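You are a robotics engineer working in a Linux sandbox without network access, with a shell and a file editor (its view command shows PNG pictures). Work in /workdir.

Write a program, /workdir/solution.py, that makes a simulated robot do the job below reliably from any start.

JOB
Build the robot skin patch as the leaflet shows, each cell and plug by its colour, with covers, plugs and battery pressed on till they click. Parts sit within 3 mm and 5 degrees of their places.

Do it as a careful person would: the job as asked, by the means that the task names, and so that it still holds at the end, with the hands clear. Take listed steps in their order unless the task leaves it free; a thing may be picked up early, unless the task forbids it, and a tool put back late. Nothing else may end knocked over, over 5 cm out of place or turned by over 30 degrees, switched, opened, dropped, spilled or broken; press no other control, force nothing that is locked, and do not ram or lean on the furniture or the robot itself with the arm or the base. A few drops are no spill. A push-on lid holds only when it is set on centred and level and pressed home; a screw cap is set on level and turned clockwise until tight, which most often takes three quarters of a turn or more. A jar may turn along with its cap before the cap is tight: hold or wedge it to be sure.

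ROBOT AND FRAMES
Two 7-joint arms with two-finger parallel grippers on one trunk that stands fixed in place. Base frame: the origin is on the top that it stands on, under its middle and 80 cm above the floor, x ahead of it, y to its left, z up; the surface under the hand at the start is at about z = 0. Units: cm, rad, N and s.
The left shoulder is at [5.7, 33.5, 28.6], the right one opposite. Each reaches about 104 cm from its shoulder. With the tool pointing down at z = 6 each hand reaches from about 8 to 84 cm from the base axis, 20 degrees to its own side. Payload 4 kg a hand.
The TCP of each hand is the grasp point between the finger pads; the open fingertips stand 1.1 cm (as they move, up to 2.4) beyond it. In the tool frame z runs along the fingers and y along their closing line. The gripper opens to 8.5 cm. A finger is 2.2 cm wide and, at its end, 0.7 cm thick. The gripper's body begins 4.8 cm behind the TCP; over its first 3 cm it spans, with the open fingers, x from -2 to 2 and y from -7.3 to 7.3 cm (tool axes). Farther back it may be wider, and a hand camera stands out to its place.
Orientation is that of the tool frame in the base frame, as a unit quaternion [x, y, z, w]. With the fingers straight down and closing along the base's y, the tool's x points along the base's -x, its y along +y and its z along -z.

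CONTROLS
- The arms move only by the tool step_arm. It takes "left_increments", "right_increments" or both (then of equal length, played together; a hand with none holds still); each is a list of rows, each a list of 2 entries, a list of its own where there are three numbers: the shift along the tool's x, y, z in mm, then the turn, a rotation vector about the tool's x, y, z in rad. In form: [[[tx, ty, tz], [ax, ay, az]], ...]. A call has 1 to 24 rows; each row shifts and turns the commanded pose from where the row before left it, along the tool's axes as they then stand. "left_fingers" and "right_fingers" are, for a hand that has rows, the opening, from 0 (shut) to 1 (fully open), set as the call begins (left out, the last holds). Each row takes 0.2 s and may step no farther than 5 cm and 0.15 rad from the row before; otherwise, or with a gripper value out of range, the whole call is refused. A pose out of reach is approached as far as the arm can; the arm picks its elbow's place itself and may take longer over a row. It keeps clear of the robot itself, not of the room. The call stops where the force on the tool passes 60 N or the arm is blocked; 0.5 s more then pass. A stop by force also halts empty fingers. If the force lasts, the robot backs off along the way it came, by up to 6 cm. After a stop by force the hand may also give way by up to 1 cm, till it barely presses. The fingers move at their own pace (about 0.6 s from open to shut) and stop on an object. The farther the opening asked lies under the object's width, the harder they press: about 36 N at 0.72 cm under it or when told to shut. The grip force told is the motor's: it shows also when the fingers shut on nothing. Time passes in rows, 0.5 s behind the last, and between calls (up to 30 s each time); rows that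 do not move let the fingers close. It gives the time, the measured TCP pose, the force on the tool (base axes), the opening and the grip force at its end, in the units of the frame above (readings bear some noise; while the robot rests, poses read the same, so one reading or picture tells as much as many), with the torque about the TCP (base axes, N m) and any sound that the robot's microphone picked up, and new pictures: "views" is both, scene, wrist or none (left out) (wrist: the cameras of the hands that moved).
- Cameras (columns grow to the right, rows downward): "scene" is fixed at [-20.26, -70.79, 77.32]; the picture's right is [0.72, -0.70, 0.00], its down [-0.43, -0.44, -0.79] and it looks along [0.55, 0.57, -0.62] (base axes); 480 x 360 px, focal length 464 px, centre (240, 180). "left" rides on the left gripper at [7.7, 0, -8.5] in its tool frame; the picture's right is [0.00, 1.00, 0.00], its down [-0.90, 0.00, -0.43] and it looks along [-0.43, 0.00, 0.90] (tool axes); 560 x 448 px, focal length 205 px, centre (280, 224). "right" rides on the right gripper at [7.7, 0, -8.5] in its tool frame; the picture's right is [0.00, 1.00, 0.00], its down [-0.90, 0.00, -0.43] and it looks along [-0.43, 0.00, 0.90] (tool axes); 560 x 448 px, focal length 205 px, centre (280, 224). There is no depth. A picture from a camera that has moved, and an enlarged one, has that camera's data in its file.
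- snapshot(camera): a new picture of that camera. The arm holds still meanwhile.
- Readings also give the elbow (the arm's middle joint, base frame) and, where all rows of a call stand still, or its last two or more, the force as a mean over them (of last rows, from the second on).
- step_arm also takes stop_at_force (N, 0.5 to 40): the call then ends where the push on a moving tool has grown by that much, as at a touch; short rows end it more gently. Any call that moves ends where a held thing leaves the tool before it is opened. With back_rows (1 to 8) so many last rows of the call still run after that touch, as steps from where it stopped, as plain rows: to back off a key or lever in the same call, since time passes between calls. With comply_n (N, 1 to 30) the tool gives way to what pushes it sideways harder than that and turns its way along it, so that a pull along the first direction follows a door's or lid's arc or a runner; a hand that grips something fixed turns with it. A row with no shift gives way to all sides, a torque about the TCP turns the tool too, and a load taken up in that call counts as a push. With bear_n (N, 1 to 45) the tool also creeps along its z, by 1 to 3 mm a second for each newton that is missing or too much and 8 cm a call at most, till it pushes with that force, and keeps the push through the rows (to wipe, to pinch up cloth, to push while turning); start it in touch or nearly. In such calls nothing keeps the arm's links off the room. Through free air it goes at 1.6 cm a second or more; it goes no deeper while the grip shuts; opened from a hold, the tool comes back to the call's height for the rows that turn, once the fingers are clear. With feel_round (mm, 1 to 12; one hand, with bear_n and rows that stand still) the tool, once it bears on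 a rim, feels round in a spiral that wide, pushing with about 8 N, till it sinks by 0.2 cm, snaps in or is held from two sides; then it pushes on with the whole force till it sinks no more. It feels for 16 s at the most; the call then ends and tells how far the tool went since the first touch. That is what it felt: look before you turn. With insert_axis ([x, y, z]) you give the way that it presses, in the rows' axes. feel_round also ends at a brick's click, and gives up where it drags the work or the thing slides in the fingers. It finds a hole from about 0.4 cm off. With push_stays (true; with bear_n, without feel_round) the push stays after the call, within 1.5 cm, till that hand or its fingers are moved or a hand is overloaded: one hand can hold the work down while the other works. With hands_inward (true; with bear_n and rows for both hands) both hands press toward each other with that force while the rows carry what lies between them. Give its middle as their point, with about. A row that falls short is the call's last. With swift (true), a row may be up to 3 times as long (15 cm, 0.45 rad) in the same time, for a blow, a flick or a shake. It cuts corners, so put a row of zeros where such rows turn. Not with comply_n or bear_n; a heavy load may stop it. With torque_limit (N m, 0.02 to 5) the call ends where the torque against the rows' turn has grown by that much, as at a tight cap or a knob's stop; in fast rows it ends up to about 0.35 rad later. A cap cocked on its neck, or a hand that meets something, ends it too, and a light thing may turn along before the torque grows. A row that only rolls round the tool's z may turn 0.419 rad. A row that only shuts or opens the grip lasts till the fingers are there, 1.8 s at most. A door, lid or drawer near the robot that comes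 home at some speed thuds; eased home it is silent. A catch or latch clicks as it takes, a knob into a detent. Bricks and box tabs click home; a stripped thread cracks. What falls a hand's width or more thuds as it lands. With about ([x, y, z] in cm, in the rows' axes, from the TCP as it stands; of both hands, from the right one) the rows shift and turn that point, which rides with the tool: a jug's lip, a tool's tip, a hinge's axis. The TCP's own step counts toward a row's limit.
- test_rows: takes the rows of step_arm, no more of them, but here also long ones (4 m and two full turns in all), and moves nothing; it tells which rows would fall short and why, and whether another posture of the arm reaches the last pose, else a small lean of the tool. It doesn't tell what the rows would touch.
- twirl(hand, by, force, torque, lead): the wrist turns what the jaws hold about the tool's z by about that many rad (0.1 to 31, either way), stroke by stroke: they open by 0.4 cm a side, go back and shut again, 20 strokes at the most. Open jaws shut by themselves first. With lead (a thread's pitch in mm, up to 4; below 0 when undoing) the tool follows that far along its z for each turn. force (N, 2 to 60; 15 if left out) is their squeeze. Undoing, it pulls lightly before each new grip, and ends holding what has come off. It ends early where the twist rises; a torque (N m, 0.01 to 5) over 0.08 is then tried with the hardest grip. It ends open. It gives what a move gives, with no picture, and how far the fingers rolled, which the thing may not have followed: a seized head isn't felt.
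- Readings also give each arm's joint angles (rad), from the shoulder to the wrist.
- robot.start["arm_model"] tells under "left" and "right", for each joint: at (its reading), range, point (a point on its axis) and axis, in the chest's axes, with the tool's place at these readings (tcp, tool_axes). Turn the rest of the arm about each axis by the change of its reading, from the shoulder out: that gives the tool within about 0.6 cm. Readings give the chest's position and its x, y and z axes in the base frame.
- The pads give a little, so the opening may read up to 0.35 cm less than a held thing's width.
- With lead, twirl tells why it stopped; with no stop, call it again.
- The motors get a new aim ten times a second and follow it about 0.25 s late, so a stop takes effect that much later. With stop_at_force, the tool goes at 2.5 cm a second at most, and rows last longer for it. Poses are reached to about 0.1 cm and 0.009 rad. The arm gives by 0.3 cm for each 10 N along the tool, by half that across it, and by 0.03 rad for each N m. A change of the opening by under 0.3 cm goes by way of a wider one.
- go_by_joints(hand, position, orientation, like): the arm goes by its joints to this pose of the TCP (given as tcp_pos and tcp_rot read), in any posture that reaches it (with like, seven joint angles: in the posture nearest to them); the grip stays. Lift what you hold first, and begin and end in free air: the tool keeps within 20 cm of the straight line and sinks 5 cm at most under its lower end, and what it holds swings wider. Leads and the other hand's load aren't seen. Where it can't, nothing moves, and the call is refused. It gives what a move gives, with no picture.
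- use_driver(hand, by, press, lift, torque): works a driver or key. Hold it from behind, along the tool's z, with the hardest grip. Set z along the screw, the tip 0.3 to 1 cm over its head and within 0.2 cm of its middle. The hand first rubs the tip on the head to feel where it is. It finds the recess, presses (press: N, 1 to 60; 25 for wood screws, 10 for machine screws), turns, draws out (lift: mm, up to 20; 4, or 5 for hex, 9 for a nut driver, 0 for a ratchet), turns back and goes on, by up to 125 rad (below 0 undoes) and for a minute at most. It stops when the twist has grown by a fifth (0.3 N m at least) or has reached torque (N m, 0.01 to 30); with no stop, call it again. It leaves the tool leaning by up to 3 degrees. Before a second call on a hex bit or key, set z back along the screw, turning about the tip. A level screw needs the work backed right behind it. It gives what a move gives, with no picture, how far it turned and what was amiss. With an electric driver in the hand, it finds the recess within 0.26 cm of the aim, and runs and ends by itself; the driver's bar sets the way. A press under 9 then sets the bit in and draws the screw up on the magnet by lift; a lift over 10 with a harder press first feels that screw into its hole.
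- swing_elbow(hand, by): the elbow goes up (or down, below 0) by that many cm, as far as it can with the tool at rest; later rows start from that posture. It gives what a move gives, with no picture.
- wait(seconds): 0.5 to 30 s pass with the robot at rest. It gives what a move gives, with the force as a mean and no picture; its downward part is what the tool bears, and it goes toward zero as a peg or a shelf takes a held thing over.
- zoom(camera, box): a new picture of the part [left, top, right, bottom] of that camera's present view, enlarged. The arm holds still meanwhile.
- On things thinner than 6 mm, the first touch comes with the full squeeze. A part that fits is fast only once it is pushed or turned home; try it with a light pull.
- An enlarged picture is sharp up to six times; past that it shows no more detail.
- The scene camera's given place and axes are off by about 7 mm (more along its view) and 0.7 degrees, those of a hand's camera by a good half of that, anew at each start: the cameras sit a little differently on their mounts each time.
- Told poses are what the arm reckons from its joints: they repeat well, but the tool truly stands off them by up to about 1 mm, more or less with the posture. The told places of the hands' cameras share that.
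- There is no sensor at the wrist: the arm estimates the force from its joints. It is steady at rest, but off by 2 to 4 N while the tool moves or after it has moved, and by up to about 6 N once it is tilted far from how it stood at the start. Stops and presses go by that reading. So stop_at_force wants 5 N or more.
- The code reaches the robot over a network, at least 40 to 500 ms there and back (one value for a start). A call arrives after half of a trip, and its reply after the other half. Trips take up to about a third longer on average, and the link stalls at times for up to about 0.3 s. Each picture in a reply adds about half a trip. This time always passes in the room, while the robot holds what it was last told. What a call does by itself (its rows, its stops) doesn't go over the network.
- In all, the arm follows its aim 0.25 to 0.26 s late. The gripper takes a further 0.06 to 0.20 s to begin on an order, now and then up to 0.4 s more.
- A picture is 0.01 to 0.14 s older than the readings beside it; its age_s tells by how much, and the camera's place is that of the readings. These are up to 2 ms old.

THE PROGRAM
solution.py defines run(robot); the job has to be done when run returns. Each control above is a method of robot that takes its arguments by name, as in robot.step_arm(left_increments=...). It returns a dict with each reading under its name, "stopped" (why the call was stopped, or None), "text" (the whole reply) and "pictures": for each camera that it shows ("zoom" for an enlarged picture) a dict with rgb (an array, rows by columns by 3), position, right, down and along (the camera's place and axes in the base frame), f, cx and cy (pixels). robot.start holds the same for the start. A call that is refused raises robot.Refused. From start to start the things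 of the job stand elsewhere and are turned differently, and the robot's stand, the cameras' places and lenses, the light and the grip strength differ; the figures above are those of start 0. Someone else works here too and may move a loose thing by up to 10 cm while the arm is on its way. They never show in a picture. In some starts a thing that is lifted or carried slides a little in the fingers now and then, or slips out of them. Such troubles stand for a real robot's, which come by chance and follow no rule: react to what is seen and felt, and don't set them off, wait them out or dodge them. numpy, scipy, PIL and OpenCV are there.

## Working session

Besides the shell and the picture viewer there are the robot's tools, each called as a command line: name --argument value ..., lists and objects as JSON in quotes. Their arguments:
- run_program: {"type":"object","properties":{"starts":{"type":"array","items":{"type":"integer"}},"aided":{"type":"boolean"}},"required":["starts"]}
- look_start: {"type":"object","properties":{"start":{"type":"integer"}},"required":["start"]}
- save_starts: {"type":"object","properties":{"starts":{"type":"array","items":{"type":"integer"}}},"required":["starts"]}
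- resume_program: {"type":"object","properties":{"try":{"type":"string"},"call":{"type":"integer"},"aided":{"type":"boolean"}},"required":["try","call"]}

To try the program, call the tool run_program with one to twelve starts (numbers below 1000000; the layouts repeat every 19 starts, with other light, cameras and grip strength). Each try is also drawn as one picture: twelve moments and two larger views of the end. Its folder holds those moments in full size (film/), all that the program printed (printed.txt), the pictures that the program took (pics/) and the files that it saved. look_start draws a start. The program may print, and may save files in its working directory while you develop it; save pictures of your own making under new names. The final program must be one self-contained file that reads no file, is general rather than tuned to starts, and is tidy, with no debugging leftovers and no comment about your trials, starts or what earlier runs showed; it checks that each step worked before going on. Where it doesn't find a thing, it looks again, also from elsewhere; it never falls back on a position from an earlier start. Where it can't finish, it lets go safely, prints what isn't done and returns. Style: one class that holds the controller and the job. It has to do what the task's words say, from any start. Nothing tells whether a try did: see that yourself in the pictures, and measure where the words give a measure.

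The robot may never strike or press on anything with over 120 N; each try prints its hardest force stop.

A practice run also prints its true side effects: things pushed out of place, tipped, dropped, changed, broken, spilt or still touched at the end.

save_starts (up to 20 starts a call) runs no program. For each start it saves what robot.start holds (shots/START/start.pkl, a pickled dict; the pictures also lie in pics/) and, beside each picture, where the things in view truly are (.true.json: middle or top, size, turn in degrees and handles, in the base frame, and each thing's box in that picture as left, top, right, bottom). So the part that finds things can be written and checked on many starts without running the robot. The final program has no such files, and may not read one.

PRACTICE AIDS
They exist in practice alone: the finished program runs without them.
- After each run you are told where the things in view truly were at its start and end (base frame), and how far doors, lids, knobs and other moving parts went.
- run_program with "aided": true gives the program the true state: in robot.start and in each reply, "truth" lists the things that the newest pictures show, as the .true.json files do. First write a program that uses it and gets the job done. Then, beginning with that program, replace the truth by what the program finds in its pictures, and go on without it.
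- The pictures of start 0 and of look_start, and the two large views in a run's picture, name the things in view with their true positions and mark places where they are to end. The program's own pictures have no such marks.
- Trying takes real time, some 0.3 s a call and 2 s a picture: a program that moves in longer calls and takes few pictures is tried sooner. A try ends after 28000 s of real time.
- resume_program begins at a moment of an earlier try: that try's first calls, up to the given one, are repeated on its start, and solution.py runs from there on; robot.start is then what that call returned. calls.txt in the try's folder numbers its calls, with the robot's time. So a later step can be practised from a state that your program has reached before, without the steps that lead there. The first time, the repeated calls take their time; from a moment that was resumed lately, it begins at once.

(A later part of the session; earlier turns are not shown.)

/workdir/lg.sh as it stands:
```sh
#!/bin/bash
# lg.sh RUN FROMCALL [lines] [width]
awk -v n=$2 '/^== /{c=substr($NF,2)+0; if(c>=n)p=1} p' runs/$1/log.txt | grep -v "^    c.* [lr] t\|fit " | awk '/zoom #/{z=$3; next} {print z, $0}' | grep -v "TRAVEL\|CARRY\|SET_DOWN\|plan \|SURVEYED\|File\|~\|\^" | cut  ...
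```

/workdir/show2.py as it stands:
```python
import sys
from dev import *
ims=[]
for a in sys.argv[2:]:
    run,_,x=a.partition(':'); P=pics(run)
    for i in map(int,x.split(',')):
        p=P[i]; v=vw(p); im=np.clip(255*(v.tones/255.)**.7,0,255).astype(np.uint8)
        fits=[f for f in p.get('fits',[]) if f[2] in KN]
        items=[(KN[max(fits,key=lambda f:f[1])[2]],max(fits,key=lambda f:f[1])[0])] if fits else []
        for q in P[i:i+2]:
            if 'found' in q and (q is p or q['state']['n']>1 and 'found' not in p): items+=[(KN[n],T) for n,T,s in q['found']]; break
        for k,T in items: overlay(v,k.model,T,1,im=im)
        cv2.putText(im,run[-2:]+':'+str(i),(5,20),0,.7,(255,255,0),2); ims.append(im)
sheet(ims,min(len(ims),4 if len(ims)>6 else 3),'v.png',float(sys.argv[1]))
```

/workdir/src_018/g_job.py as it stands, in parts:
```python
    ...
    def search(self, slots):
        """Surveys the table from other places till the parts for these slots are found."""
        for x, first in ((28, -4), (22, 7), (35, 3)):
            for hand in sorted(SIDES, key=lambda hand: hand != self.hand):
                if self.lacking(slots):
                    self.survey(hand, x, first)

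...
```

```bash
cd /workdir && awk '/^== hub/{p=1} /^== red plug/{if(++r==2)exit} p' runs/019_start67/log.txt | cut -c1-175 | sed -n '30,175p'
```

```text
  seen hub [29.9, -31.5, 1.5] t0 s0.82; holder [22.1, -20.1, 1.8] t0 s0.32; black plug [15.7, -17.1, 2.8] t12 s0.37; holder [18.2, -16.6, 2.4] t0 s0.35; holder [19.7, -19.9, 1
  plan left 3.3 w4.0 pick [29.91, -31.52, 3.96] tilt 0.3 yaw -150.2 place [23.04, -17.03, 4.73] tilt 0.0 yaw -5.0 level 1>1
    c404 r t845.6 9 [26.04, -54.0, 26.13] F[1.4, -0.5, -0.1] w4.96   
    c405 l t847.0 1 [26.02, 54.06, 26.0] F[-1.5, -0.6, -1.4] w4.88 {'fingers': np.float64(0.58)}  
    c406 l t852.9 24 [27.78, 14.29, 17.85] F[-1.4, -0.3, -0.4] w4.88   
    c407 l t857.2 16 [29.84, -31.46, 8.45] F[0.4, -0.2, -1.0] w4.88   
    c408 zoom #122  
  fit pick s0.85 d[0.1, 0.04, -0.01] r[-0.3, 0.5, 0.1]
    c409 l t859.3 2 [29.98, -31.45, 7.99] F[0.1, -0.6, -0.8] w4.88   
    c410 l t862.3 10 [29.98, -31.45, 3.89] F[-0.8, 0.2, -0.2] w4.88 {'sf': 7}  
    c411 l t864.6 1 [29.98, -31.46, 3.93] F[-0.6, -0.1, -0.5] w4.0 {'fingers': 0.0}  
    c412 l t866.2 3 [29.95, -31.48, 5.94] F[0.0, -1.7, -1.8] w4.0   
    c413 l t872.1 24 [23.65, -18.14, 9.44] F[-0.6, -0.8, -1.4] w4.0   
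    c414 l t873.7 3 [23.09, -16.94, 9.82] F[-0.9, -1.0, -1.7] w4.0   
    c415 zoom #123  
  fit measure_grip s0.78 d[-0.05, -0.01, 0.04] r[-0.2, -0.1, 0.1]
    c416 zoom #124  
  fit measure_slot s0.73 d[0.01, -0.02, 0.02] r[0.0, 0.0, 0.0]
    c417 l t878.3 10 [23.15, -16.89, 6.07] F[-1.0, 0.2, -0.3] w4.0 {'sf': 14}  
    c418 zoom #125  
  fit measure_grip s0.81 d[0.01, 0.0, 0.01] r[0.1, -0.1, -0.1]
    c419 l t880.5 2 [23.17, -16.97, 5.64] F[0.0, 0.1, -1.9] w4.0   
    c420 l t882.4 5 [23.15, -16.99, 4.82] F[-0.4, -0.9, -1.1] w4.0 {'sf': 7}  
    c421 l t884.7 6 [23.16, -17.07, 4.74] F[-3.0, 3.1, 9.5] w4.0 {'bear_n': 10}  
  seat ok togo [0.0, -0.07, 0.04] clicks 7
    c422 l t886.7 1 [23.16, -17.06, 4.74] F[-1.1, 0.1, -0.4] w4.56 {'fingers': np.float64(0.53)}  
    c423 l t888.5 4 [23.18, -17.01, 7.54] F[0.1, 0.5, -1.2] w4.56   
    c424 l t889.9 2 [23.21, -16.99, 11.56] F[-0.3, 0.0, -0.9] w4.56   
    c425 zoom #126  
  fit measure_slot s0.74 d[-0.0, -0.02, 0.03] r[0.0, 0.0, 0.0]
  fit looks_seated s0.82 d[0.05, -0.04, 0.07] r[0.6, -0.8, 0.1]
END hub True try 2 cpu 75 real 1179
    c426 l t896.7 24 [26.26, 54.06, 26.06] F[-0.5, 0.1, -0.1] w4.56   
    c427 l t902.2 J [26.0, 54.0, 25.98] F[-1.6, 0.8, -0.1] w4.56   
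    c428 l t903.6 2 [26.02, 54.0, 25.99] F[-0.5, -0.5, -0.4] w4.56   
    c429 r t908.6 19 [20.88, -11.29, 15.13] F[1.0, -2.2, 0.2] w4.96   
    c430 zoom #127  
    c431 r t911.4 5 [28.63, -19.61, 15.42] F[1.1, 0.2, -0.1] w4.96   
    c432 zoom #128  
  fit measure_slot s0.72 d[-0.02, 0.05, 0.0] r[0.0, 0.1, 0.1]
  fit looks_seated s0.74 d[0.02, -0.13, -0.07] r[-0.1, -0.2, 0.3]
== black plug [9.2, 6.0] c432
    c433 r t915.9 12 [15.59, 12.02, 11.62] F[1.1, -1.3, -0.3] w4.96   
    c434 zoom #129  
    c435 r t918.7 4 [18.91, 5.53, 11.66] F[0.7, -0.1, -0.9] w4.96   
    c436 zoom #130  
  seen black plug [19.0, 9.7, 2.3] t0 s0.66; holder [19.1, 14.6, 1.0] t0 s0.42
  plan right 0.6 w1.7 pick [19.09, 10.0, 4.31] tilt 8.8 yaw 63.6 place [26.5, -17.1, 5.94] tilt 9.0 yaw 40.0 level 1>1
    c437 r t923.0 1 [18.89, 5.54, 11.63] F[0.6, 0.0, -0.5] w2.56 {'fingers': np.float64(0.31)}  
    c438 r t925.7 8 [19.04, 9.94, 8.82] F[1.1, -0.5, -0.3] w2.56   
    c439 zoom #131  
  fit pick s0.65 d[0.02, -0.02, 0.04] r[0.4, 0.1, 0.3]
    c440 r t928.0 2 [19.12, 9.95, 8.32] F[1.0, -0.2, -0.7] w2.56   
    c441 r t930.7 9 [19.11, 9.91, 4.39] F[1.1, -0.2, -0.3] w2.56 {'sf': 7}  
    c442 r t932.4 1 [19.11, 9.93, 4.42] F[1.1, -0.3, -0.1] w1.68 {'fingers': 0.0}  
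    c443 r t933.9 3 [19.06, 9.9, 6.44] F[1.3, -0.9, -0.7] w1.68   
    c444 r t937.2 11 [26.5, -17.19, 10.87] F[0.2, -0.9, -0.8] w1.68   
    c445 zoom #132  
  fit measure_grip s0.67 d[0.14, 0.14, 0.21] r[-0.4, 0.9, 0.2]
    c446 r t939.5 2 [26.37, -17.3, 10.7] F[0.7, -1.0, 0.0] w1.68   
    c447 zoom #133  
  fit measure_grip s0.70 d[0.08, 0.07, 0.14] r[-0.5, 0.4, 0.1]
    c448 zoom #134  
  fit measure_slot s0.67 d[0.0, 0.01, 0.07] r[-0.0, -0.1, 0.1]
  fit measure_slot s0.73 d[-0.02, -0.05, -0.04] r[-0.0, -0.0, 0.3]
    c449 r t944.1 9 [26.23, -17.42, 7.36] F[0.6, -1.2, -0.3] w1.68 {'sf': 14}  
    c450 zoom #135  
  fit measure_grip s0.68 d[0.04, 0.04, 0.09] r[-0.3, 0.3, 0.1]
    c451 r t946.4 2 [26.17, -17.35, 6.98] F[1.8, 0.2, 0.6] w1.68   
    c452 r t948.3 7 [26.24, -17.31, 6.54] F[2.5, 1.3, -1.4] w1.68 {'sf': 7} stop stopped in row 5 (right hand): touch 
    c453 r t950.5 6 [26.27, -17.29, 6.14] F[2.0, 2.2, 13.1] w1.68 {'bear_n': 14}  ['heard: snap']
  seat FAILED togo [0.12, 0.14, 0.61] clicks 8
    c454 r t952.3 4 [26.13, -17.41, 8.93] F[0.5, -0.7, -2.5] w1.68   
    c455 r t954.0 2 [26.14, -17.42, 10.47] F[1.0, -0.7, -1.3] w1.68   
    c456 zoom #136  
  fit measure_grip s0.63 d[0.05, 0.04, -0.01] r[1.3, -1.6, 0.1]
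    c457 zoom #137  
  fit measure_slot s0.55 d[-0.03, -0.0, 0.02] r[-0.0, 0.1, 0.1]
  fit measure_slot s0.29 d[0.03, 0.0, 0.0] r[-0.0, -0.0, -0.3]
    c458 r t958.2 9 [26.21, -17.41, 7.28] F[1.8, -0.4, -1.5] w1.68 {'sf': 14}  
    c459 zoom #138  
  fit measure_grip s0.59 d[-0.09, -0.08, -0.19] r[0.8, -0.8, 0.2]
    c460 r t960.4 2 [26.39, -17.24, 7.04] F[1.6, -1.7, -1.4] w1.68   
    c461 r t962.8 7 [26.44, -17.14, 6.12] F[1.2, -0.2, -0.2] w1.68 {'sf': 7} stop stopped in row 7 (right hand): touch 
    c462 r t965.0 6 [26.46, -17.13, 6.08] F[0.0, -1.2, 11.5] w1.68 {'bear_n': 14}  
    c463 r t967.2 6 [26.47, -17.12, 6.07] F[-0.8, -1.8, 19.8] w1.68 {'bear_n': 19}  
    c464 r t973.5 6 [26.44, -17.0, 6.11] F[2.2, -2.3, 0.2] w1.68 {'bear_n': 14, 'feel_round': 3} STOP stopped in row 6 (right hand): it sank and bears again, or is held from t
  seat FAILED togo [0.09, 0.25, 0.39] clicks 8
    c465 r t975.3 4 [26.4, -16.89, 9.42] F[-0.2, -1.1, -2.5] w1.68   
    c466 r t976.8 2 [26.36, -17.29, 10.66] F[0.8, -1.1, -1.6] w1.68   
    c467 zoom #139  
  fit measure_grip s0.58 d[0.01, 0.0, -0.0] r[0.1, -0.2, 0.2]
    c468 zoom #140  
  fit measure_slot s0.54 d[0.0, 0.02, 0.02] r[-0.0, 0.0, 0.1]
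  fit measure_slot s0.28 d[0.02, -0.01, -0.01] r[0.0, -0.0, -0.1]
    c469 r t981.1 9 [26.35, -17.25, 7.49] F[1.2, -1.5, -0.9] w1.68 {'sf': 14}  
    c470 zoom #141  
  fit measure_grip s0.58 d[-0.01, -0.01, -0.02] r[0.1, 0.0, 0.1]
    c471 r t983.2 2 [26.41, -17.23, 7.1] F[0.8, -2.2, -0.4] w1.68   
    c472 r t985.7 7 [26.45, -17.13, 6.11] F[0.9, -0.6, 1.1] w1.68 {'sf': 7} stop stopped in row 7 (right hand): touch 
    c473 r t988.0 6 [26.46, -17.12, 6.1] F[-0.1, -1.5, 12.3] w1.68 {'bear_n': 14}  
    c474 r t990.2 6 [26.47, -17.11, 6.1] F[-0.4, -1.8, 17.8] w1.68 {'bear_n': 19}  
    c475 r t997.7 6 [26.59, -17.12, 6.11] F[0.1, -0.9, 0.1] w1.68 {'bear_n': 14, 'feel_round': 3} STOP stopped in row 6 (right hand): it sank and bears again, or is held from 
  seat FAILED togo [0.2, 0.09, 0.39] clicks 8
    c476 r t999.4 4 [26.66, -17.13, 9.36] F[0.8, -1.1, -1.7] w1.68   
    c477 r t1002.9 11 [27.09, 12.1, 9.18] F[2.2, -1.6, -1.1] w1.68   
    c478 zoom #142  
  fit measure_grip s0.58 d[0.06, 0.05, 0.08] r[-0.1, -0.0, 0.1]
    c479 r t1005.2 2 [27.01, 12.0, 7.11] F[1.2, -0.6, -0.7] w1.68   
    c480 r t1007.9 13 [27.01, 12.0, 5.58] F[1.3, -0.3, 0.9] w1.68 {'sf': 5} stop stopped in row 8 (right hand): touch 
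    c481 r t1009.8 1 [27.01, 12.0, 5.58] F[1.3, 0.3, 0.2] w2.64 {'fingers': np.float64(0.31)}  
    c482 r t1011.6 4 [26.99, 12.05, 8.85] F[1.8, -0.5, -0.3] w2.64   
  SET_DOWN
    c483 r t1015.0 11 [19.66, -12.3, 21.43] F[0.9, -1.0, 0.2] w2.64   
    c484 zoom #143  
    c485 r t1018.5 8 [29.74, -24.87, 21.46] F[0.9, -0.1, -0.3] w2.64   
    c486 zoom #144  
  seen holder [13.3, -14.4, 2.4] t0 s0.29
  LOOKED AROUND [26.3, -17.3, 2.1]
END black plug False try 1 cpu 84 real 1408
== red plug [9.2, -0.8] c486
    c487 r t1028.4 17 [25.99, -53.98, 26.03] F[0.6, -1.0, -0.9] w2.64   
    c488 l t1031.5 10 [19.5, 33.98, 10.99] F[-0.9, 1.1, 0.7] w4.56   
    c489 zoom #145  
    c490 l t1034.1 4 [18.14, 26.87, 11.0] F[-1.4, 1.4, 0.0] w4.56   
    c491 zoom #146  
  seen red plug [15.6, 31.1, 2.4] t0 s0.67; holder [18.8, 28.5, 1.0] t0 s0.40
  plan left 1.6 w1.7 pick [16.23, 30.9, 4.43] tilt 36.1 yaw -16.6 place [20.07, -16.56, 5.98] tilt 36.0 yaw 10.1 level 1>1
    c492 l t1038.3 1 [18.15, 26.9, 11.0] F[-0.8, 0.6, -0.1] w2.64 {'fingers': np.float64(0.31)}  
    c493 l t1040.0 3 [16.17, 30.89, 8.92] F[-0.8, 1.0, -1.0] w2.64   
    c494 zoom #147  
  fit pick s0.64 d[-0.02, 0.03, -0.0] r[-0.1, -0.1, -0.0]
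    c495 l t1042.2 2 [16.2, 30.95, 8.41] F[-0.8, 0.0, -0.4] w2.64   
    c496 l t1045.1 9 [16.25, 30.94, 4.47] F[-1.1, 0.8, 0.1] w2.64 {'sf': 7}  
    c497 l t1046.7 1 [16.26, 30.94, 4.48] F[0.0, 0.5, 0.2] w1.68 {'fingers': 0.0}  
    c498 l t1048.3 3 [16.2, 30.95, 6.46] F[0.0, 1.1, -0.8] w1.68   
    c499 l t1052.8 17 [20.06, -16.51, 11.13] F[-1.3, 1.9, -0.9] w1.68   
    c500 zoom #148  
  fit measure_grip s0.73 d[-0.03, -0.02, -0.02] r[0.0, 0.1, -0.0]
    c501 zoom #149  
  fit measure_slot s0.54 d[0.02, -0.04, 0.09] r[-0.1, -0.1, -0.1]
  fit measure_slot s0.32 d[0.08, -0.01, 0.03] r[-0.0, -0.0, 0.1]
    c502 l t1057.2 9 [20.24, -16.56, 7.96] F[-1.4, 1.6, 0.3] w1.68 {'sf': 14}  
    c503 zoom #150  
  fit measure_grip s0.69 d[-0.01, -0.0, -0.0] r[-0.0, -0.0, -0.0]
    c504 l t1059.4 2 [20.26, -16.61, 7.61] F[-2.3, 1.3, -1.0] w1.68   
```

```bash
cd /workdir && cat > st.py <<'EOF'
import re,glob,collections,numpy as np
H=collections.defaultdict(list); LS=collections.defaultdict(list); HS=[]; CS=[]
for f in sorted(glob.glob('runs/01[3-9]*/log.txt')):
    L=open(f).read().splitlines(); kind=None; run=f.split('/')[1]
    for i,l in enumerate(L):
        if l.startswith('== '): kind=l[3:l.index('[')].strip().split()[-1] if 'plug' not in l else l[3:l.index('[')].strip()
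        if l.startswith('  seat ') and 'snap' in L[i-1]: H[kind].append((float(re.search(r'togo \[.*, (.*)\]',l)[1]),run))
        if 'fit looks_seated' in l:
            s=float(re.search(r' s([\d.]+)',l)[1]); d=eval(re.search(r'd(\[.*?\])',l)[1]); LS[kind].append((s,round(np.linalg.norm(d),2),'NOT' in L[i+1],run))
        if 'fit measure_slot' in l and 'fit measure_slot' in L[i-1]: HS.append((float(re.search(r' s([\d.]+)',l)[1]),run))
        elif 'fit measure_slot' in l: CS.append((float(re.search(r' s([\d.]+)',l)[1]),run))
for k,v in H.items(): v.sort(); print(k,len(v),v[0],np.median([a for a,_ in v]),v[-5:])
for k,v in LS.items():
    ok=sorted(x for x in v if not x[2]); print('seated',k,len(ok),[x[0] for x in ok[:12]],'maxd',sorted(x[1] for x in ok)[-5:],'| not:',[x[:2] for x in v if x[2]])
HS=[h for h in HS if 'start67' not in h[1]]; HS.sort(); print('hub',len(HS),HS[:8]); CS.sort(); print('carrier',len(CS),CS[:8])
EOF
python st.py; ./lg.sh 019_start75 0 400 200 | grep -B12 -A25 "GAVE" | head -80
```

```text
#101   seat ok togo [0.01, -0.07, -0.04] clicks 5
#101 END cover True try 1 cpu 60 real 835
#101 == cover [-6.8, -4.8] c342
#103   seen cover [38.3, -27.0, 1.4] t0 s0.67
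#107   seat ok togo [-0.03, -0.01, -0.02] clicks 6
#107 END cover True try 1 cpu 62 real 895
#107 == cover [-1.2, -4.8] c363
#109   seen cover [39.3, -38.2, 1.3] t12 s0.64
#113   seat ok togo [-0.05, -0.02, -0.09] clicks 7
#113   PRESS_HOME False
#115   seen cover [25.1, 6.2, 2.2] t0 s0.62
#115   LOOKED AROUND [25.1, 6.2, 2.3]
#115   GAVE UP cover
#115 END cover False try 1 cpu 69 real 979
#115 == cover [-1.2, -4.8] c393
#117   seen cover [25.1, 6.2, 2.3] t0 s0.64
#117   PRESS_HOME False
#119   seen cover [25.0, 6.2, 2.2] t1 s0.63
#119   LOOKED AROUND [25.1, 6.2, 2.3]
#119   GAVE UP cover
#119   ADOPT PRESS
#119 END cover False try 2 cpu 77 real 1024
#119 == cover [-1.2, -4.8] c406
#121   seen cover [25.0, 6.2, 2.2] t1 s0.65
#125   seat ok togo [-0.08, -0.07, -0.12] clicks 6
#125 END cover True try 3 cpu 81 real 1083
#125   PRESS_HOME False
#126   PRESS_HOME True
#126 == hub [9.2, 2.8] c439
#128   seen hub [20.1, -19.6, 1.4] t6 s0.73
#132   seat ok togo [0.01, -0.0, 0.06] clicks 7
#133 END hub True try 1 cpu 86 real 1188
#135 == red plug [9.2, -0.8] c467
#137   seen black plug [23.9, 32.8, 2.3] t0 s0.65; red plug [24.6, 39.7, 2.4] t0 s0.67; yellow plug [24.0, 36.5, 2.4] t1 s0.55; holder [23.9, 43.5, 1.0] t0 s0.34
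#141   seat ok togo [0.03, -0.03, 0.09] clicks 8
#141 END red plug True try 1 cpu 90 real 1259
#141 == yellow plug [9.2, 2.6] c489
#143   seen black plug [23.9, 32.9, 2.3] t0 s0.56; yellow plug [24.0, 36.5, 2.5] t2 s0.51; holder [24.5, 36.4, 1.0] t0 s0.25
#147   seat ok togo [0.13, 0.02, 0.11] clicks 9
#147 END yellow plug True try 1 cpu 93 real 1321
#147 == black plug [9.2, 6.0] c510
#149   seen black plug [23.9, 32.9, 2.3] t0 s0.63; holder [24.1, 29.5, 1.1] t0 s0.34; holder [24.0, 36.5, 1.0] t0 s0.52
#154   seat ok togo [0.09, -0.08, 0.29] clicks 10
#154 END black plug True try 1 cpu 96 real 1382
#154 == battery [9.2, -6.8] c533Traceback (most recent call last):
  File "/workdir/st.py", line 7, in <module>
    if l.startswith('  seat ') and 'snap' in L[i-1]: H[kind].append((float(re.search(r'togo \[.*, (.*)\]',l)[1]),run))
                                                                     ~~~~~^^^^^^^^^^^^^^^^^^^^^^^^^^^^^^^^^^^^^^
ValueError: could not convert string to float: "-0.16] ['snap'"
```

```bash
cd /workdir && sed -i 's/togo \\\[.\*, (.\*)\\\]/togo \\[[^]]*, ([^]]*)\\]/' st.py && python st.py; awk '/^== cover \[-1.2, -4.8\] c363/{p=1} /^== hub/{p=0} p' runs/019_start75/log.txt | cut -c1-170 | sed -n '14,48p;72,112p'
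```

```text
    c373 r t658.6 1 [39.28, -38.83, 3.8] F[1.3, 0.6, 1.9] w4.16 {'fingers': 0.0}  
    c374 r t659.9 3 [39.06, -39.06, 5.79] F[1.3, -2.0, 0.9] w4.16   
    c375 r t664.6 19 [24.99, 6.16, 9.83] F[1.8, -0.5, 2.2] w4.16   
    c376 zoom #111  
  fit measure_grip s0.63 d[0.01, -0.04, 0.07] r[-0.4, -1.3, 0.6]
    c377 zoom #112  
  fit measure_slot s0.64 d[-0.0, 0.03, 0.05] r[0.2, -0.1, 0.0]
    c378 r t667.7 8 [25.07, 6.18, 7.13] F[1.6, 0.0, 1.5] w4.16 {'sf': 14}  
    c379 zoom #113  
  fit measure_grip s0.67 d[0.0, 0.0, 0.0] r[0.0, -0.1, 0.0]
    c380 r t669.1 2 [25.13, 6.11, 6.76] F[0.9, 0.0, 1.6] w4.16   
    c381 r t671.7 9 [25.07, 6.13, 5.03] F[1.3, 0.8, 1.2] w4.16 {'sf': 7}  
    c382 r t673.6 6 [25.08, 6.16, 4.81] F[0.4, -2.2, 12.7] w4.16 {'bear_n': 14}  ['heard: snap']
  seat ok togo [-0.05, -0.02, -0.09] clicks 7
    c383 r t675.1 1 [25.08, 6.15, 4.8] F[1.3, 0.5, 1.5] w4.67 {'fingers': np.float64(0.55)}  ['heard: pop']
    c384 r t676.6 4 [25.12, 6.15, 7.59] F[1.4, 1.4, 0.7] w4.67   
    c385 r t678.2 1 [25.11, 6.13, 7.55] F[1.7, 1.3, 1.1] w0.0 {'fingers': 0.0}  
    c386 r t679.4 2 [25.1, 6.13, 8.33] F[0.2, 0.7, 1.0] w0.0   
    c387 r t682.7 13 [25.07, 6.15, 5.72] F[0.4, 0.7, 2.3] w0.0 {'sf': 7} stop stopped in row 13 (right hand): touch 
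    c388 r t684.6 6 [25.08, 6.16, 5.69] F[-1.6, -4.3, 20.9] w0.0 {'bear_n': 20}  
    c389 r t686.2 4 [25.13, 6.16, 8.12] F[0.0, 0.6, -0.4] w0.0   
  PRESS_HOME False
    c390 r t688.2 6 [16.95, 7.87, 21.54] F[2.0, 0.5, 1.8] w0.0   
    c391 zoom #114  
    c392 r t690.8 7 [31.42, 0.77, 21.5] F[1.0, 0.5, 1.3] w0.0   
    c393 zoom #115  
  seen cover [25.1, 6.2, 2.2] t0 s0.62
  LOOKED AROUND [25.1, 6.2, 2.3]
  GAVE UP cover
END cover False try 1 cpu 69 real 979
== cover [-1.2, -4.8] c393
    c394 r t697.2 6 [20.99, 5.94, 11.27] F[0.1, -0.8, 0.2] w0.0   
    c395 zoom #116  
    c396 r t699.1 4 [27.44, 2.82, 11.28] F[1.5, 0.9, -0.4] w0.0   
    c397 zoom #117  
    c411 r t728.8 1 [27.46, 2.87, 11.28] F[0.9, -0.2, 0.0] w5.07 {'fingers': np.float64(0.6)}  
    c412 r t730.2 3 [25.43, 6.85, 9.36] F[0.3, 0.1, 1.3] w5.07   
    c413 zoom #122  
  fit pick s0.70 d[-0.0, -0.02, 0.01] r[-0.0, -0.3, 0.2]
    c414 r t731.7 2 [25.39, 6.75, 8.83] F[0.0, 0.7, 1.8] w5.04   
    c415 r t734.2 9 [25.39, 6.74, 4.85] F[1.5, 0.6, 1.3] w5.04 {'sf': 7}  
    c416 r t735.8 1 [25.4, 6.75, 4.84] F[1.4, 0.6, 1.2] w4.16 {'fingers': 0.0}  
    c417 r t737.1 3 [25.35, 6.69, 6.9] F[2.0, 0.3, 1.0] w4.16   ['heard: pop']
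    c418 r t738.6 3 [25.45, 6.78, 9.95] F[1.4, 0.8, 1.6] w4.16   
    c419 zoom #123  
  fit measure_grip s0.61 d[-0.01, -0.01, 0.0] r[0.3, -0.4, 0.1]
    c420 zoom #124  
  fit measure_slot s0.65 d[0.01, 0.05, 0.05] r[0.2, -0.1, 0.1]
    c421 r t741.6 8 [25.43, 6.78, 7.21] F[0.4, -0.8, 1.6] w4.16 {'sf': 14}  
    c422 zoom #125  
  fit measure_grip s0.64 d[-0.0, 0.0, 0.0] r[0.0, 0.1, 0.0]
    c423 r t743.1 2 [25.45, 6.79, 6.93] F[0.5, -0.1, 1.5] w4.16   
    c424 r t745.6 9 [25.46, 6.75, 5.05] F[0.3, 0.7, 0.4] w4.16 {'sf': 7}  
    c425 r t747.5 6 [25.38, 6.74, 4.84] F[-1.9, -3.6, 12.4] w4.16 {'bear_n': 14}  ['heard: snap']
  seat ok togo [-0.08, -0.07, -0.12] clicks 6
    c426 r t749.5 1 [25.38, 6.74, 4.84] F[1.0, 0.7, 0.8] w4.67 {'fingers': np.float64(0.55)}  
    c427 r t751.0 4 [25.48, 6.81, 7.64] F[1.0, -0.1, -0.2] w4.71   
END cover True try 3 cpu 81 real 1083
    c428 r t752.7 1 [25.47, 6.79, 7.61] F[0.7, 0.0, -0.1] w0.0 {'fingers': 0.0}  
    c429 r t754.1 3 [29.96, 8.84, 8.27] F[0.4, -0.3, 0.9] w0.0   
    c430 r t757.5 13 [29.97, 8.84, 5.71] F[1.2, 0.2, 1.7] w0.0 {'sf': 7} stop stopped in row 13 (right hand): touch 
    c431 r t759.4 6 [29.97, 8.85, 5.69] F[-1.6, -5.1, 19.2] w0.0 {'bear_n': 20}  
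    c432 r t760.9 4 [29.96, 8.83, 8.06] F[1.3, 1.7, -0.6] w0.0   
  PRESS_HOME False
    c433 r t762.0 2 [29.95, 8.83, 12.13] F[1.7, 1.3, 0.3] w0.0   
    c434 zoom #126  
  fit measure_slot s0.67 d[-0.01, 0.02, 0.04] r[0.1, -0.1, 0.1]
  fit looks_seated s0.68 d[-0.02, -0.04, -0.04] r[-0.5, 0.2, -0.2]
    c435 r t763.6 1 [29.96, 8.8, 12.08] F[1.7, 1.2, 0.2] w0.0 {'fingers': 0.0}  
    c436 r t765.2 4 [29.91, 3.27, 8.38] F[0.6, 0.4, 0.4] w0.0   
    c437 r t768.6 13 [29.86, 3.27, 5.72] F[0.7, 0.4, 2.0] w0.0 {'sf': 7} stop stopped in row 13 (right hand): touch ['heard: snap']
    c438 r t770.6 6 [29.86, 3.27, 5.69] F[-2.4, -4.4, 20.4] w0.0 {'bear_n': 20}  
    c439 r t772.1 4 [29.85, 3.25, 8.14] F[1.0, 0.9, 0.0] w0.0   
  PRESS_HOME TrueTraceback (most recent call last):
  File "/workdir/st.py", line 6, in <module>
    if l.startswith('== '): kind=l[3:l.index('[')].strip().split()[-1] if 'plug' not in l else l[3:l.index('[')].strip()
                                     ~~~~~~~^^^^^
ValueError: substring not found
```

```bash
cd /workdir && sed -i "s/if l.startswith('== '):/if l.startswith('== ') and '[' in l:/" st.py && python st.py; awk '/^== cover \[-1.2, -4.8\] c363/{p=1} /^== hub/{p=0} p' runs/019_start75/log.txt | cut -c1-170 | sed -n '1,14p'; grep -c "heard: pop" runs/01[3-9]*/log.txt | grep -v ":0"; grep -h "plan right" runs/019_start75/log.txt | cut -c1-150
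```

```text
cover 398 (-0.23, '013_start0') -0.06 [(0.03, '018_start65'), (0.03, '019_start72'), (0.03, '019_start73'), (0.05, '017_start46'), (0.08, '019_start74')]
red plug 49 (-0.18, '019_start69') 0.1 [(0.16, '019_start72'), (0.18, '017_start54'), (0.19, '017_start53'), (0.19, '019_start78'), (0.36, '014_start16')]
yellow plug 52 (0.04, '018_start60') 0.17 [(0.24, '014_start3'), (0.24, '016_start40'), (0.25, '019_start73'), (0.26, '017_start54'), (0.27, '015_start25')]
black plug 52 (0.09, '018_start61') 0.3 [(0.57, '015_start20'), (0.58, '017_start49'), (0.58, '017_start54'), (0.6, '015_start27'), (0.61, '019_start67')]
battery 37 (-0.25, '019_start68') 0.02 [(0.09, '017_start46'), (0.1, '015_start24'), (0.11, '018_start66'), (0.13, '018_start58'), (0.28, '018_start63')]
seated cell 833 [0.36, 0.37, 0.37, 0.38, 0.38, 0.38, 0.38, 0.38, 0.39, 0.39, 0.39, 0.39] maxd [np.float64(0.23), np.float64(0.23), np.float64(0.23), np.float64(0.23), np.float64(0.24)] | not: []
seated cover 9 [0.57, 0.59, 0.61, 0.61, 0.62, 0.65, 0.65, 0.68, 0.75] maxd [np.float64(0.07), np.float64(0.07), np.float64(0.08), np.float64(0.08), np.float64(0.09)] | not: []
seated hub 114 [0.26, 0.26, 0.29, 0.37, 0.61, 0.65, 0.67, 0.69, 0.7, 0.7, 0.7, 0.7] maxd [np.float64(0.2), np.float64(0.21), np.float64(0.21), np.float64(0.22), np.float64(0.23)] | not: [(0.16, np.float64(0.13)), (0.2, np.float64(0.12)), (0.0, np.float64(0.0)), (0.0, np.float64(0.0)), (0.19, np.float64(0.17)), (0.19, np.float64(0.16)), (0.0, np.float64(0.0)), (0.0, np.float64(0.0)), (0.17, np.float64(0.06)), (0.2, np.float64(0.09)), (0.0, np.float64(0.0)), (0.0, np.float64(0.0))]
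seated red plug 1 [0.59] maxd [np.float64(0.14)] | not: []
seated yellow plug 1 [0.56] maxd [np.float64(0.13)] | not: []
seated black plug 3 [0.56, 0.65, 0.66] maxd [np.float64(0.05), np.float64(0.1), np.float64(0.1)] | not: []
seated battery 1 [0.66] maxd [np.float64(0.1)] | not: []
hub 158 [(0.19, '018_start57'), (0.51, '019_start77'), (0.54, '015_start24'), (0.58, '014_start12'), (0.58, '016_start36'), (0.58, '016_start36'), (0.58, '018_start61'), (0.59, '015_start24')]
carrier 2136 [(0.39, '016_start36'), (0.39, '016_start36'), (0.39, '016_start36'), (0.39, '016_start36'), (0.39, '016_start36'), (0.39, '018_start57'), (0.39, '019_start77'), (0.39, '019_start77')]
== cover [-1.2, -4.8] c363
    c364 r t645.1 16 [37.99, -34.32, 10.14] F[0.4, 0.1, 1.0] w4.67   
    c365 zoom #108  
    c366 r t647.0 4 [36.93, -41.38, 10.24] F[0.6, 0.9, -0.1] w4.67   
    c367 zoom #109  
  seen cover [39.3, -38.2, 1.3] t12 s0.64
  plan right 2.2 w4.16 pick [39.34, -38.8, 3.89] tilt 12.3 yaw -44.4 place [25.07, 6.15, 4.93] tilt 0.0 yaw 59.0 level 1>1
    c368 r t650.5 1 [36.92, -41.35, 10.23] F[0.5, 0.9, -0.1] w5.07 {'fingers': np.float64(0.6)}  
    c369 r t652.8 7 [38.89, -39.34, 8.39] F[0.9, -0.4, 2.3] w5.07   
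    c370 zoom #110  
  fit pick s0.69 d[-0.02, -0.01, -0.04] r[-0.0, 0.1, -0.2]
    c371 r t654.3 2 [38.8, -39.19, 7.82] F[1.2, 0.0, 2.4] w5.07   
    c372 r t657.0 10 [39.27, -38.82, 3.79] F[1.4, 0.4, 1.8] w5.07 {'sf': 7}  
    c373 r t658.6 1 [39.28, -38.83, 3.8] F[1.3, 0.6, 1.9] w4.16 {'fingers': 0.0}  
runs/017_start53/log.txt:3
runs/018_start57/log.txt:1
runs/018_start63/log.txt:1
runs/019_start75/log.txt:2
  plan right 1.0 w4.16 pick [30.77, -12.98, 3.1] tilt 0.3 yaw 59.8 place [29.97, 8.86, 4.03] tilt 0.0 yaw 59.0 level 1>1
  plan right 1.0 w4.16 pick [38.31, -12.98, 3.19] tilt 0.2 yaw 60.0 place [29.87, 3.26, 4.03] tilt 0.0 yaw 59.0 level 1>1
  plan right 1.1 w4.16 pick [30.92, -19.77, 3.11] tilt 8.7 yaw 59.9 place [30.01, 3.5, 4.01] tilt 9.0 yaw 59.0 level 1>1
  plan right 1.0 w4.16 pick [33.02, -13.58, 3.15] tilt 0.1 yaw 3.5 place [34.77, 5.98, 4.03] tilt 0.0 yaw -1.0 level 1>1
  plan right 1.0 w4.16 pick [38.32, -19.99, 3.21] tilt 0.1 yaw 60.2 place [34.87, 11.58, 4.03] tilt 0.0 yaw 59.0 level 1>1
  plan right 1.1 w4.16 pick [31.09, -27.02, 3.18] tilt 8.6 yaw 0.2 place [29.93, 14.7, 4.01] tilt 9.0 yaw 119.0 level 1>1
  plan right 1.0 w4.16 pick [38.32, -27.0, 3.14] tilt 0.2 yaw 0.1 place [25.17, 11.75, 4.03] tilt 0.0 yaw -1.0 level 1>1
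  plan right 2.2 w4.16 pick [39.34, -38.8, 3.89] tilt 12.3 yaw -44.4 place [25.07, 6.15, 4.93] tilt 0.0 yaw 59.0 level 1>1
  plan right 3.8 w4.16 pick [25.4, 6.76, 4.83] tilt 0.5 yaw 58.8 place [25.43, 6.75, 4.93] tilt 0.0 yaw 59.0 level 1>1
  plan right 2.7 w4.0 pick [20.64, -19.71, 3.91] tilt 21.0 yaw -8.8 place [31.67, -4.37, 4.71] tilt 27.0 yaw 179.0 level 1>1
  plan right 2.3 w3.0 pick [32.4, -34.96, 3.86] tilt 8.7 yaw -14.5 place [22.94, -4.58, 4.69] tilt 9.0 yaw -91.0 level 1>1
```

```bash
cd /workdir && cat >> st.py <<'EOF'
print([x for x in LS['hub'] if x[0]<.6])
EOF
python st.py | tail -1; grep -n -B8 -A12 "measure_slot s0.19" runs/018_start57/log.txt | cut -c1-170
```

```text
[(0.26, np.float64(0.21), False, '015_start23'), (0.16, np.float64(0.13), True, '015_start23'), (0.2, np.float64(0.12), True, '015_start23'), (0.0, np.float64(0.0), True, '015_start23'), (0.0, np.float64(0.0), True, '015_start23'), (0.19, np.float64(0.17), True, '015_start23'), (0.19, np.float64(0.16), True, '015_start23'), (0.0, np.float64(0.0), True, '015_start23'), (0.0, np.float64(0.0), True, '015_start23'), (0.29, np.float64(0.22), False, '015_start23'), (0.17, np.float64(0.06), True, '015_start23'), (0.2, np.float64(0.09), True, '015_start23'), (0.0, np.float64(0.0), True, '015_start23'), (0.0, np.float64(0.0), True, '015_start23'), (0.37, np.float64(0.23), False, '015_start23'), (0.26, np.float64(0.21), False, '015_start23')]
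1653-    c1147 r t2258.4 10 [30.83, -7.23, 6.55] F[-1.5, 1.1, 1.1] w2.55 {'sf': 7}  
1654-    c1148 r t2259.3 1 [30.84, -7.22, 6.57] F[-1.1, 1.1, 1.5] w1.68 {'fingers': 0.0}  
1655-    c1149 r t2260.5 3 [30.82, -7.56, 8.5] F[1.9, 2.3, -1.6] w1.68   
1656-    c1150 r t2261.8 3 [31.08, -6.56, 10.95] F[-0.5, 1.2, -0.3] w1.68   
1657-    c1151 zoom #361  
1658-  fit measure_grip s0.51 d[0.11, -0.02, 0.0] r[-0.3, -0.8, -0.0]
1659-    c1152 zoom #362  
1660-  fit measure_slot s0.54 d[-0.03, 0.06, -0.02] r[-0.0, -0.0, -0.0]
1661:  fit measure_slot s0.19 d[-0.03, -0.01, 0.0] r[-0.0, -0.0, -0.2]
1662-    c1153 r t2264.6 9 [30.95, -6.57, 7.65] F[0.2, 2.4, 1.0] w1.68 {'sf': 14}  
1663-    c1154 zoom #363  
1664-  fit measure_grip s0.50 d[-0.15, 0.02, -0.05] r[0.4, 1.7, 0.0]
1665-    c1155 r t2265.7 2 [30.98, -6.59, 7.41] F[-0.3, 1.8, -0.3] w1.68   
1666-    c1156 r t2267.5 7 [30.98, -6.55, 6.67] F[0.3, 2.0, 0.7] w1.68 {'sf': 7} stop stopped in row 6 (right hand): touch 
1667-    c1157 r t2269.3 6 [31.02, -6.55, 6.18] F[-2.7, -0.3, 10.0] w1.68 {'bear_n': 14}  ['heard: snap']
1668-  seat ok togo [0.02, -0.01, 0.2] clicks 10
1669-    c1158 r t2270.8 1 [31.02, -6.55, 6.17] F[-0.7, 1.2, 0.2] w2.24 {'fingers': np.float64(0.26)}  
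1670-    c1159 r t2272.2 4 [31.01, -6.57, 9.06] F[0.2, 1.2, 0.0] w2.24   
1671-END yellow plug True try 10 cpu 647 real 3784
1672-== battery [9.2, -6.8] c1159
1673-    c1160 r t2275.1 11 [25.17, -32.19, 10.09] F[-0.1, 3.0, 1.2] w2.24   
```

```bash
cd /workdir && python show2.py 0.8 018_start57:362 019_start67:137,149 019_start77:$(grep -B3 "measure_slot s0.51" runs/019_start77/log.txt | grep -o "zoom #[0-9]*" | tail -1 | cut -d'#' -f2)
```

```text
(no output)
```

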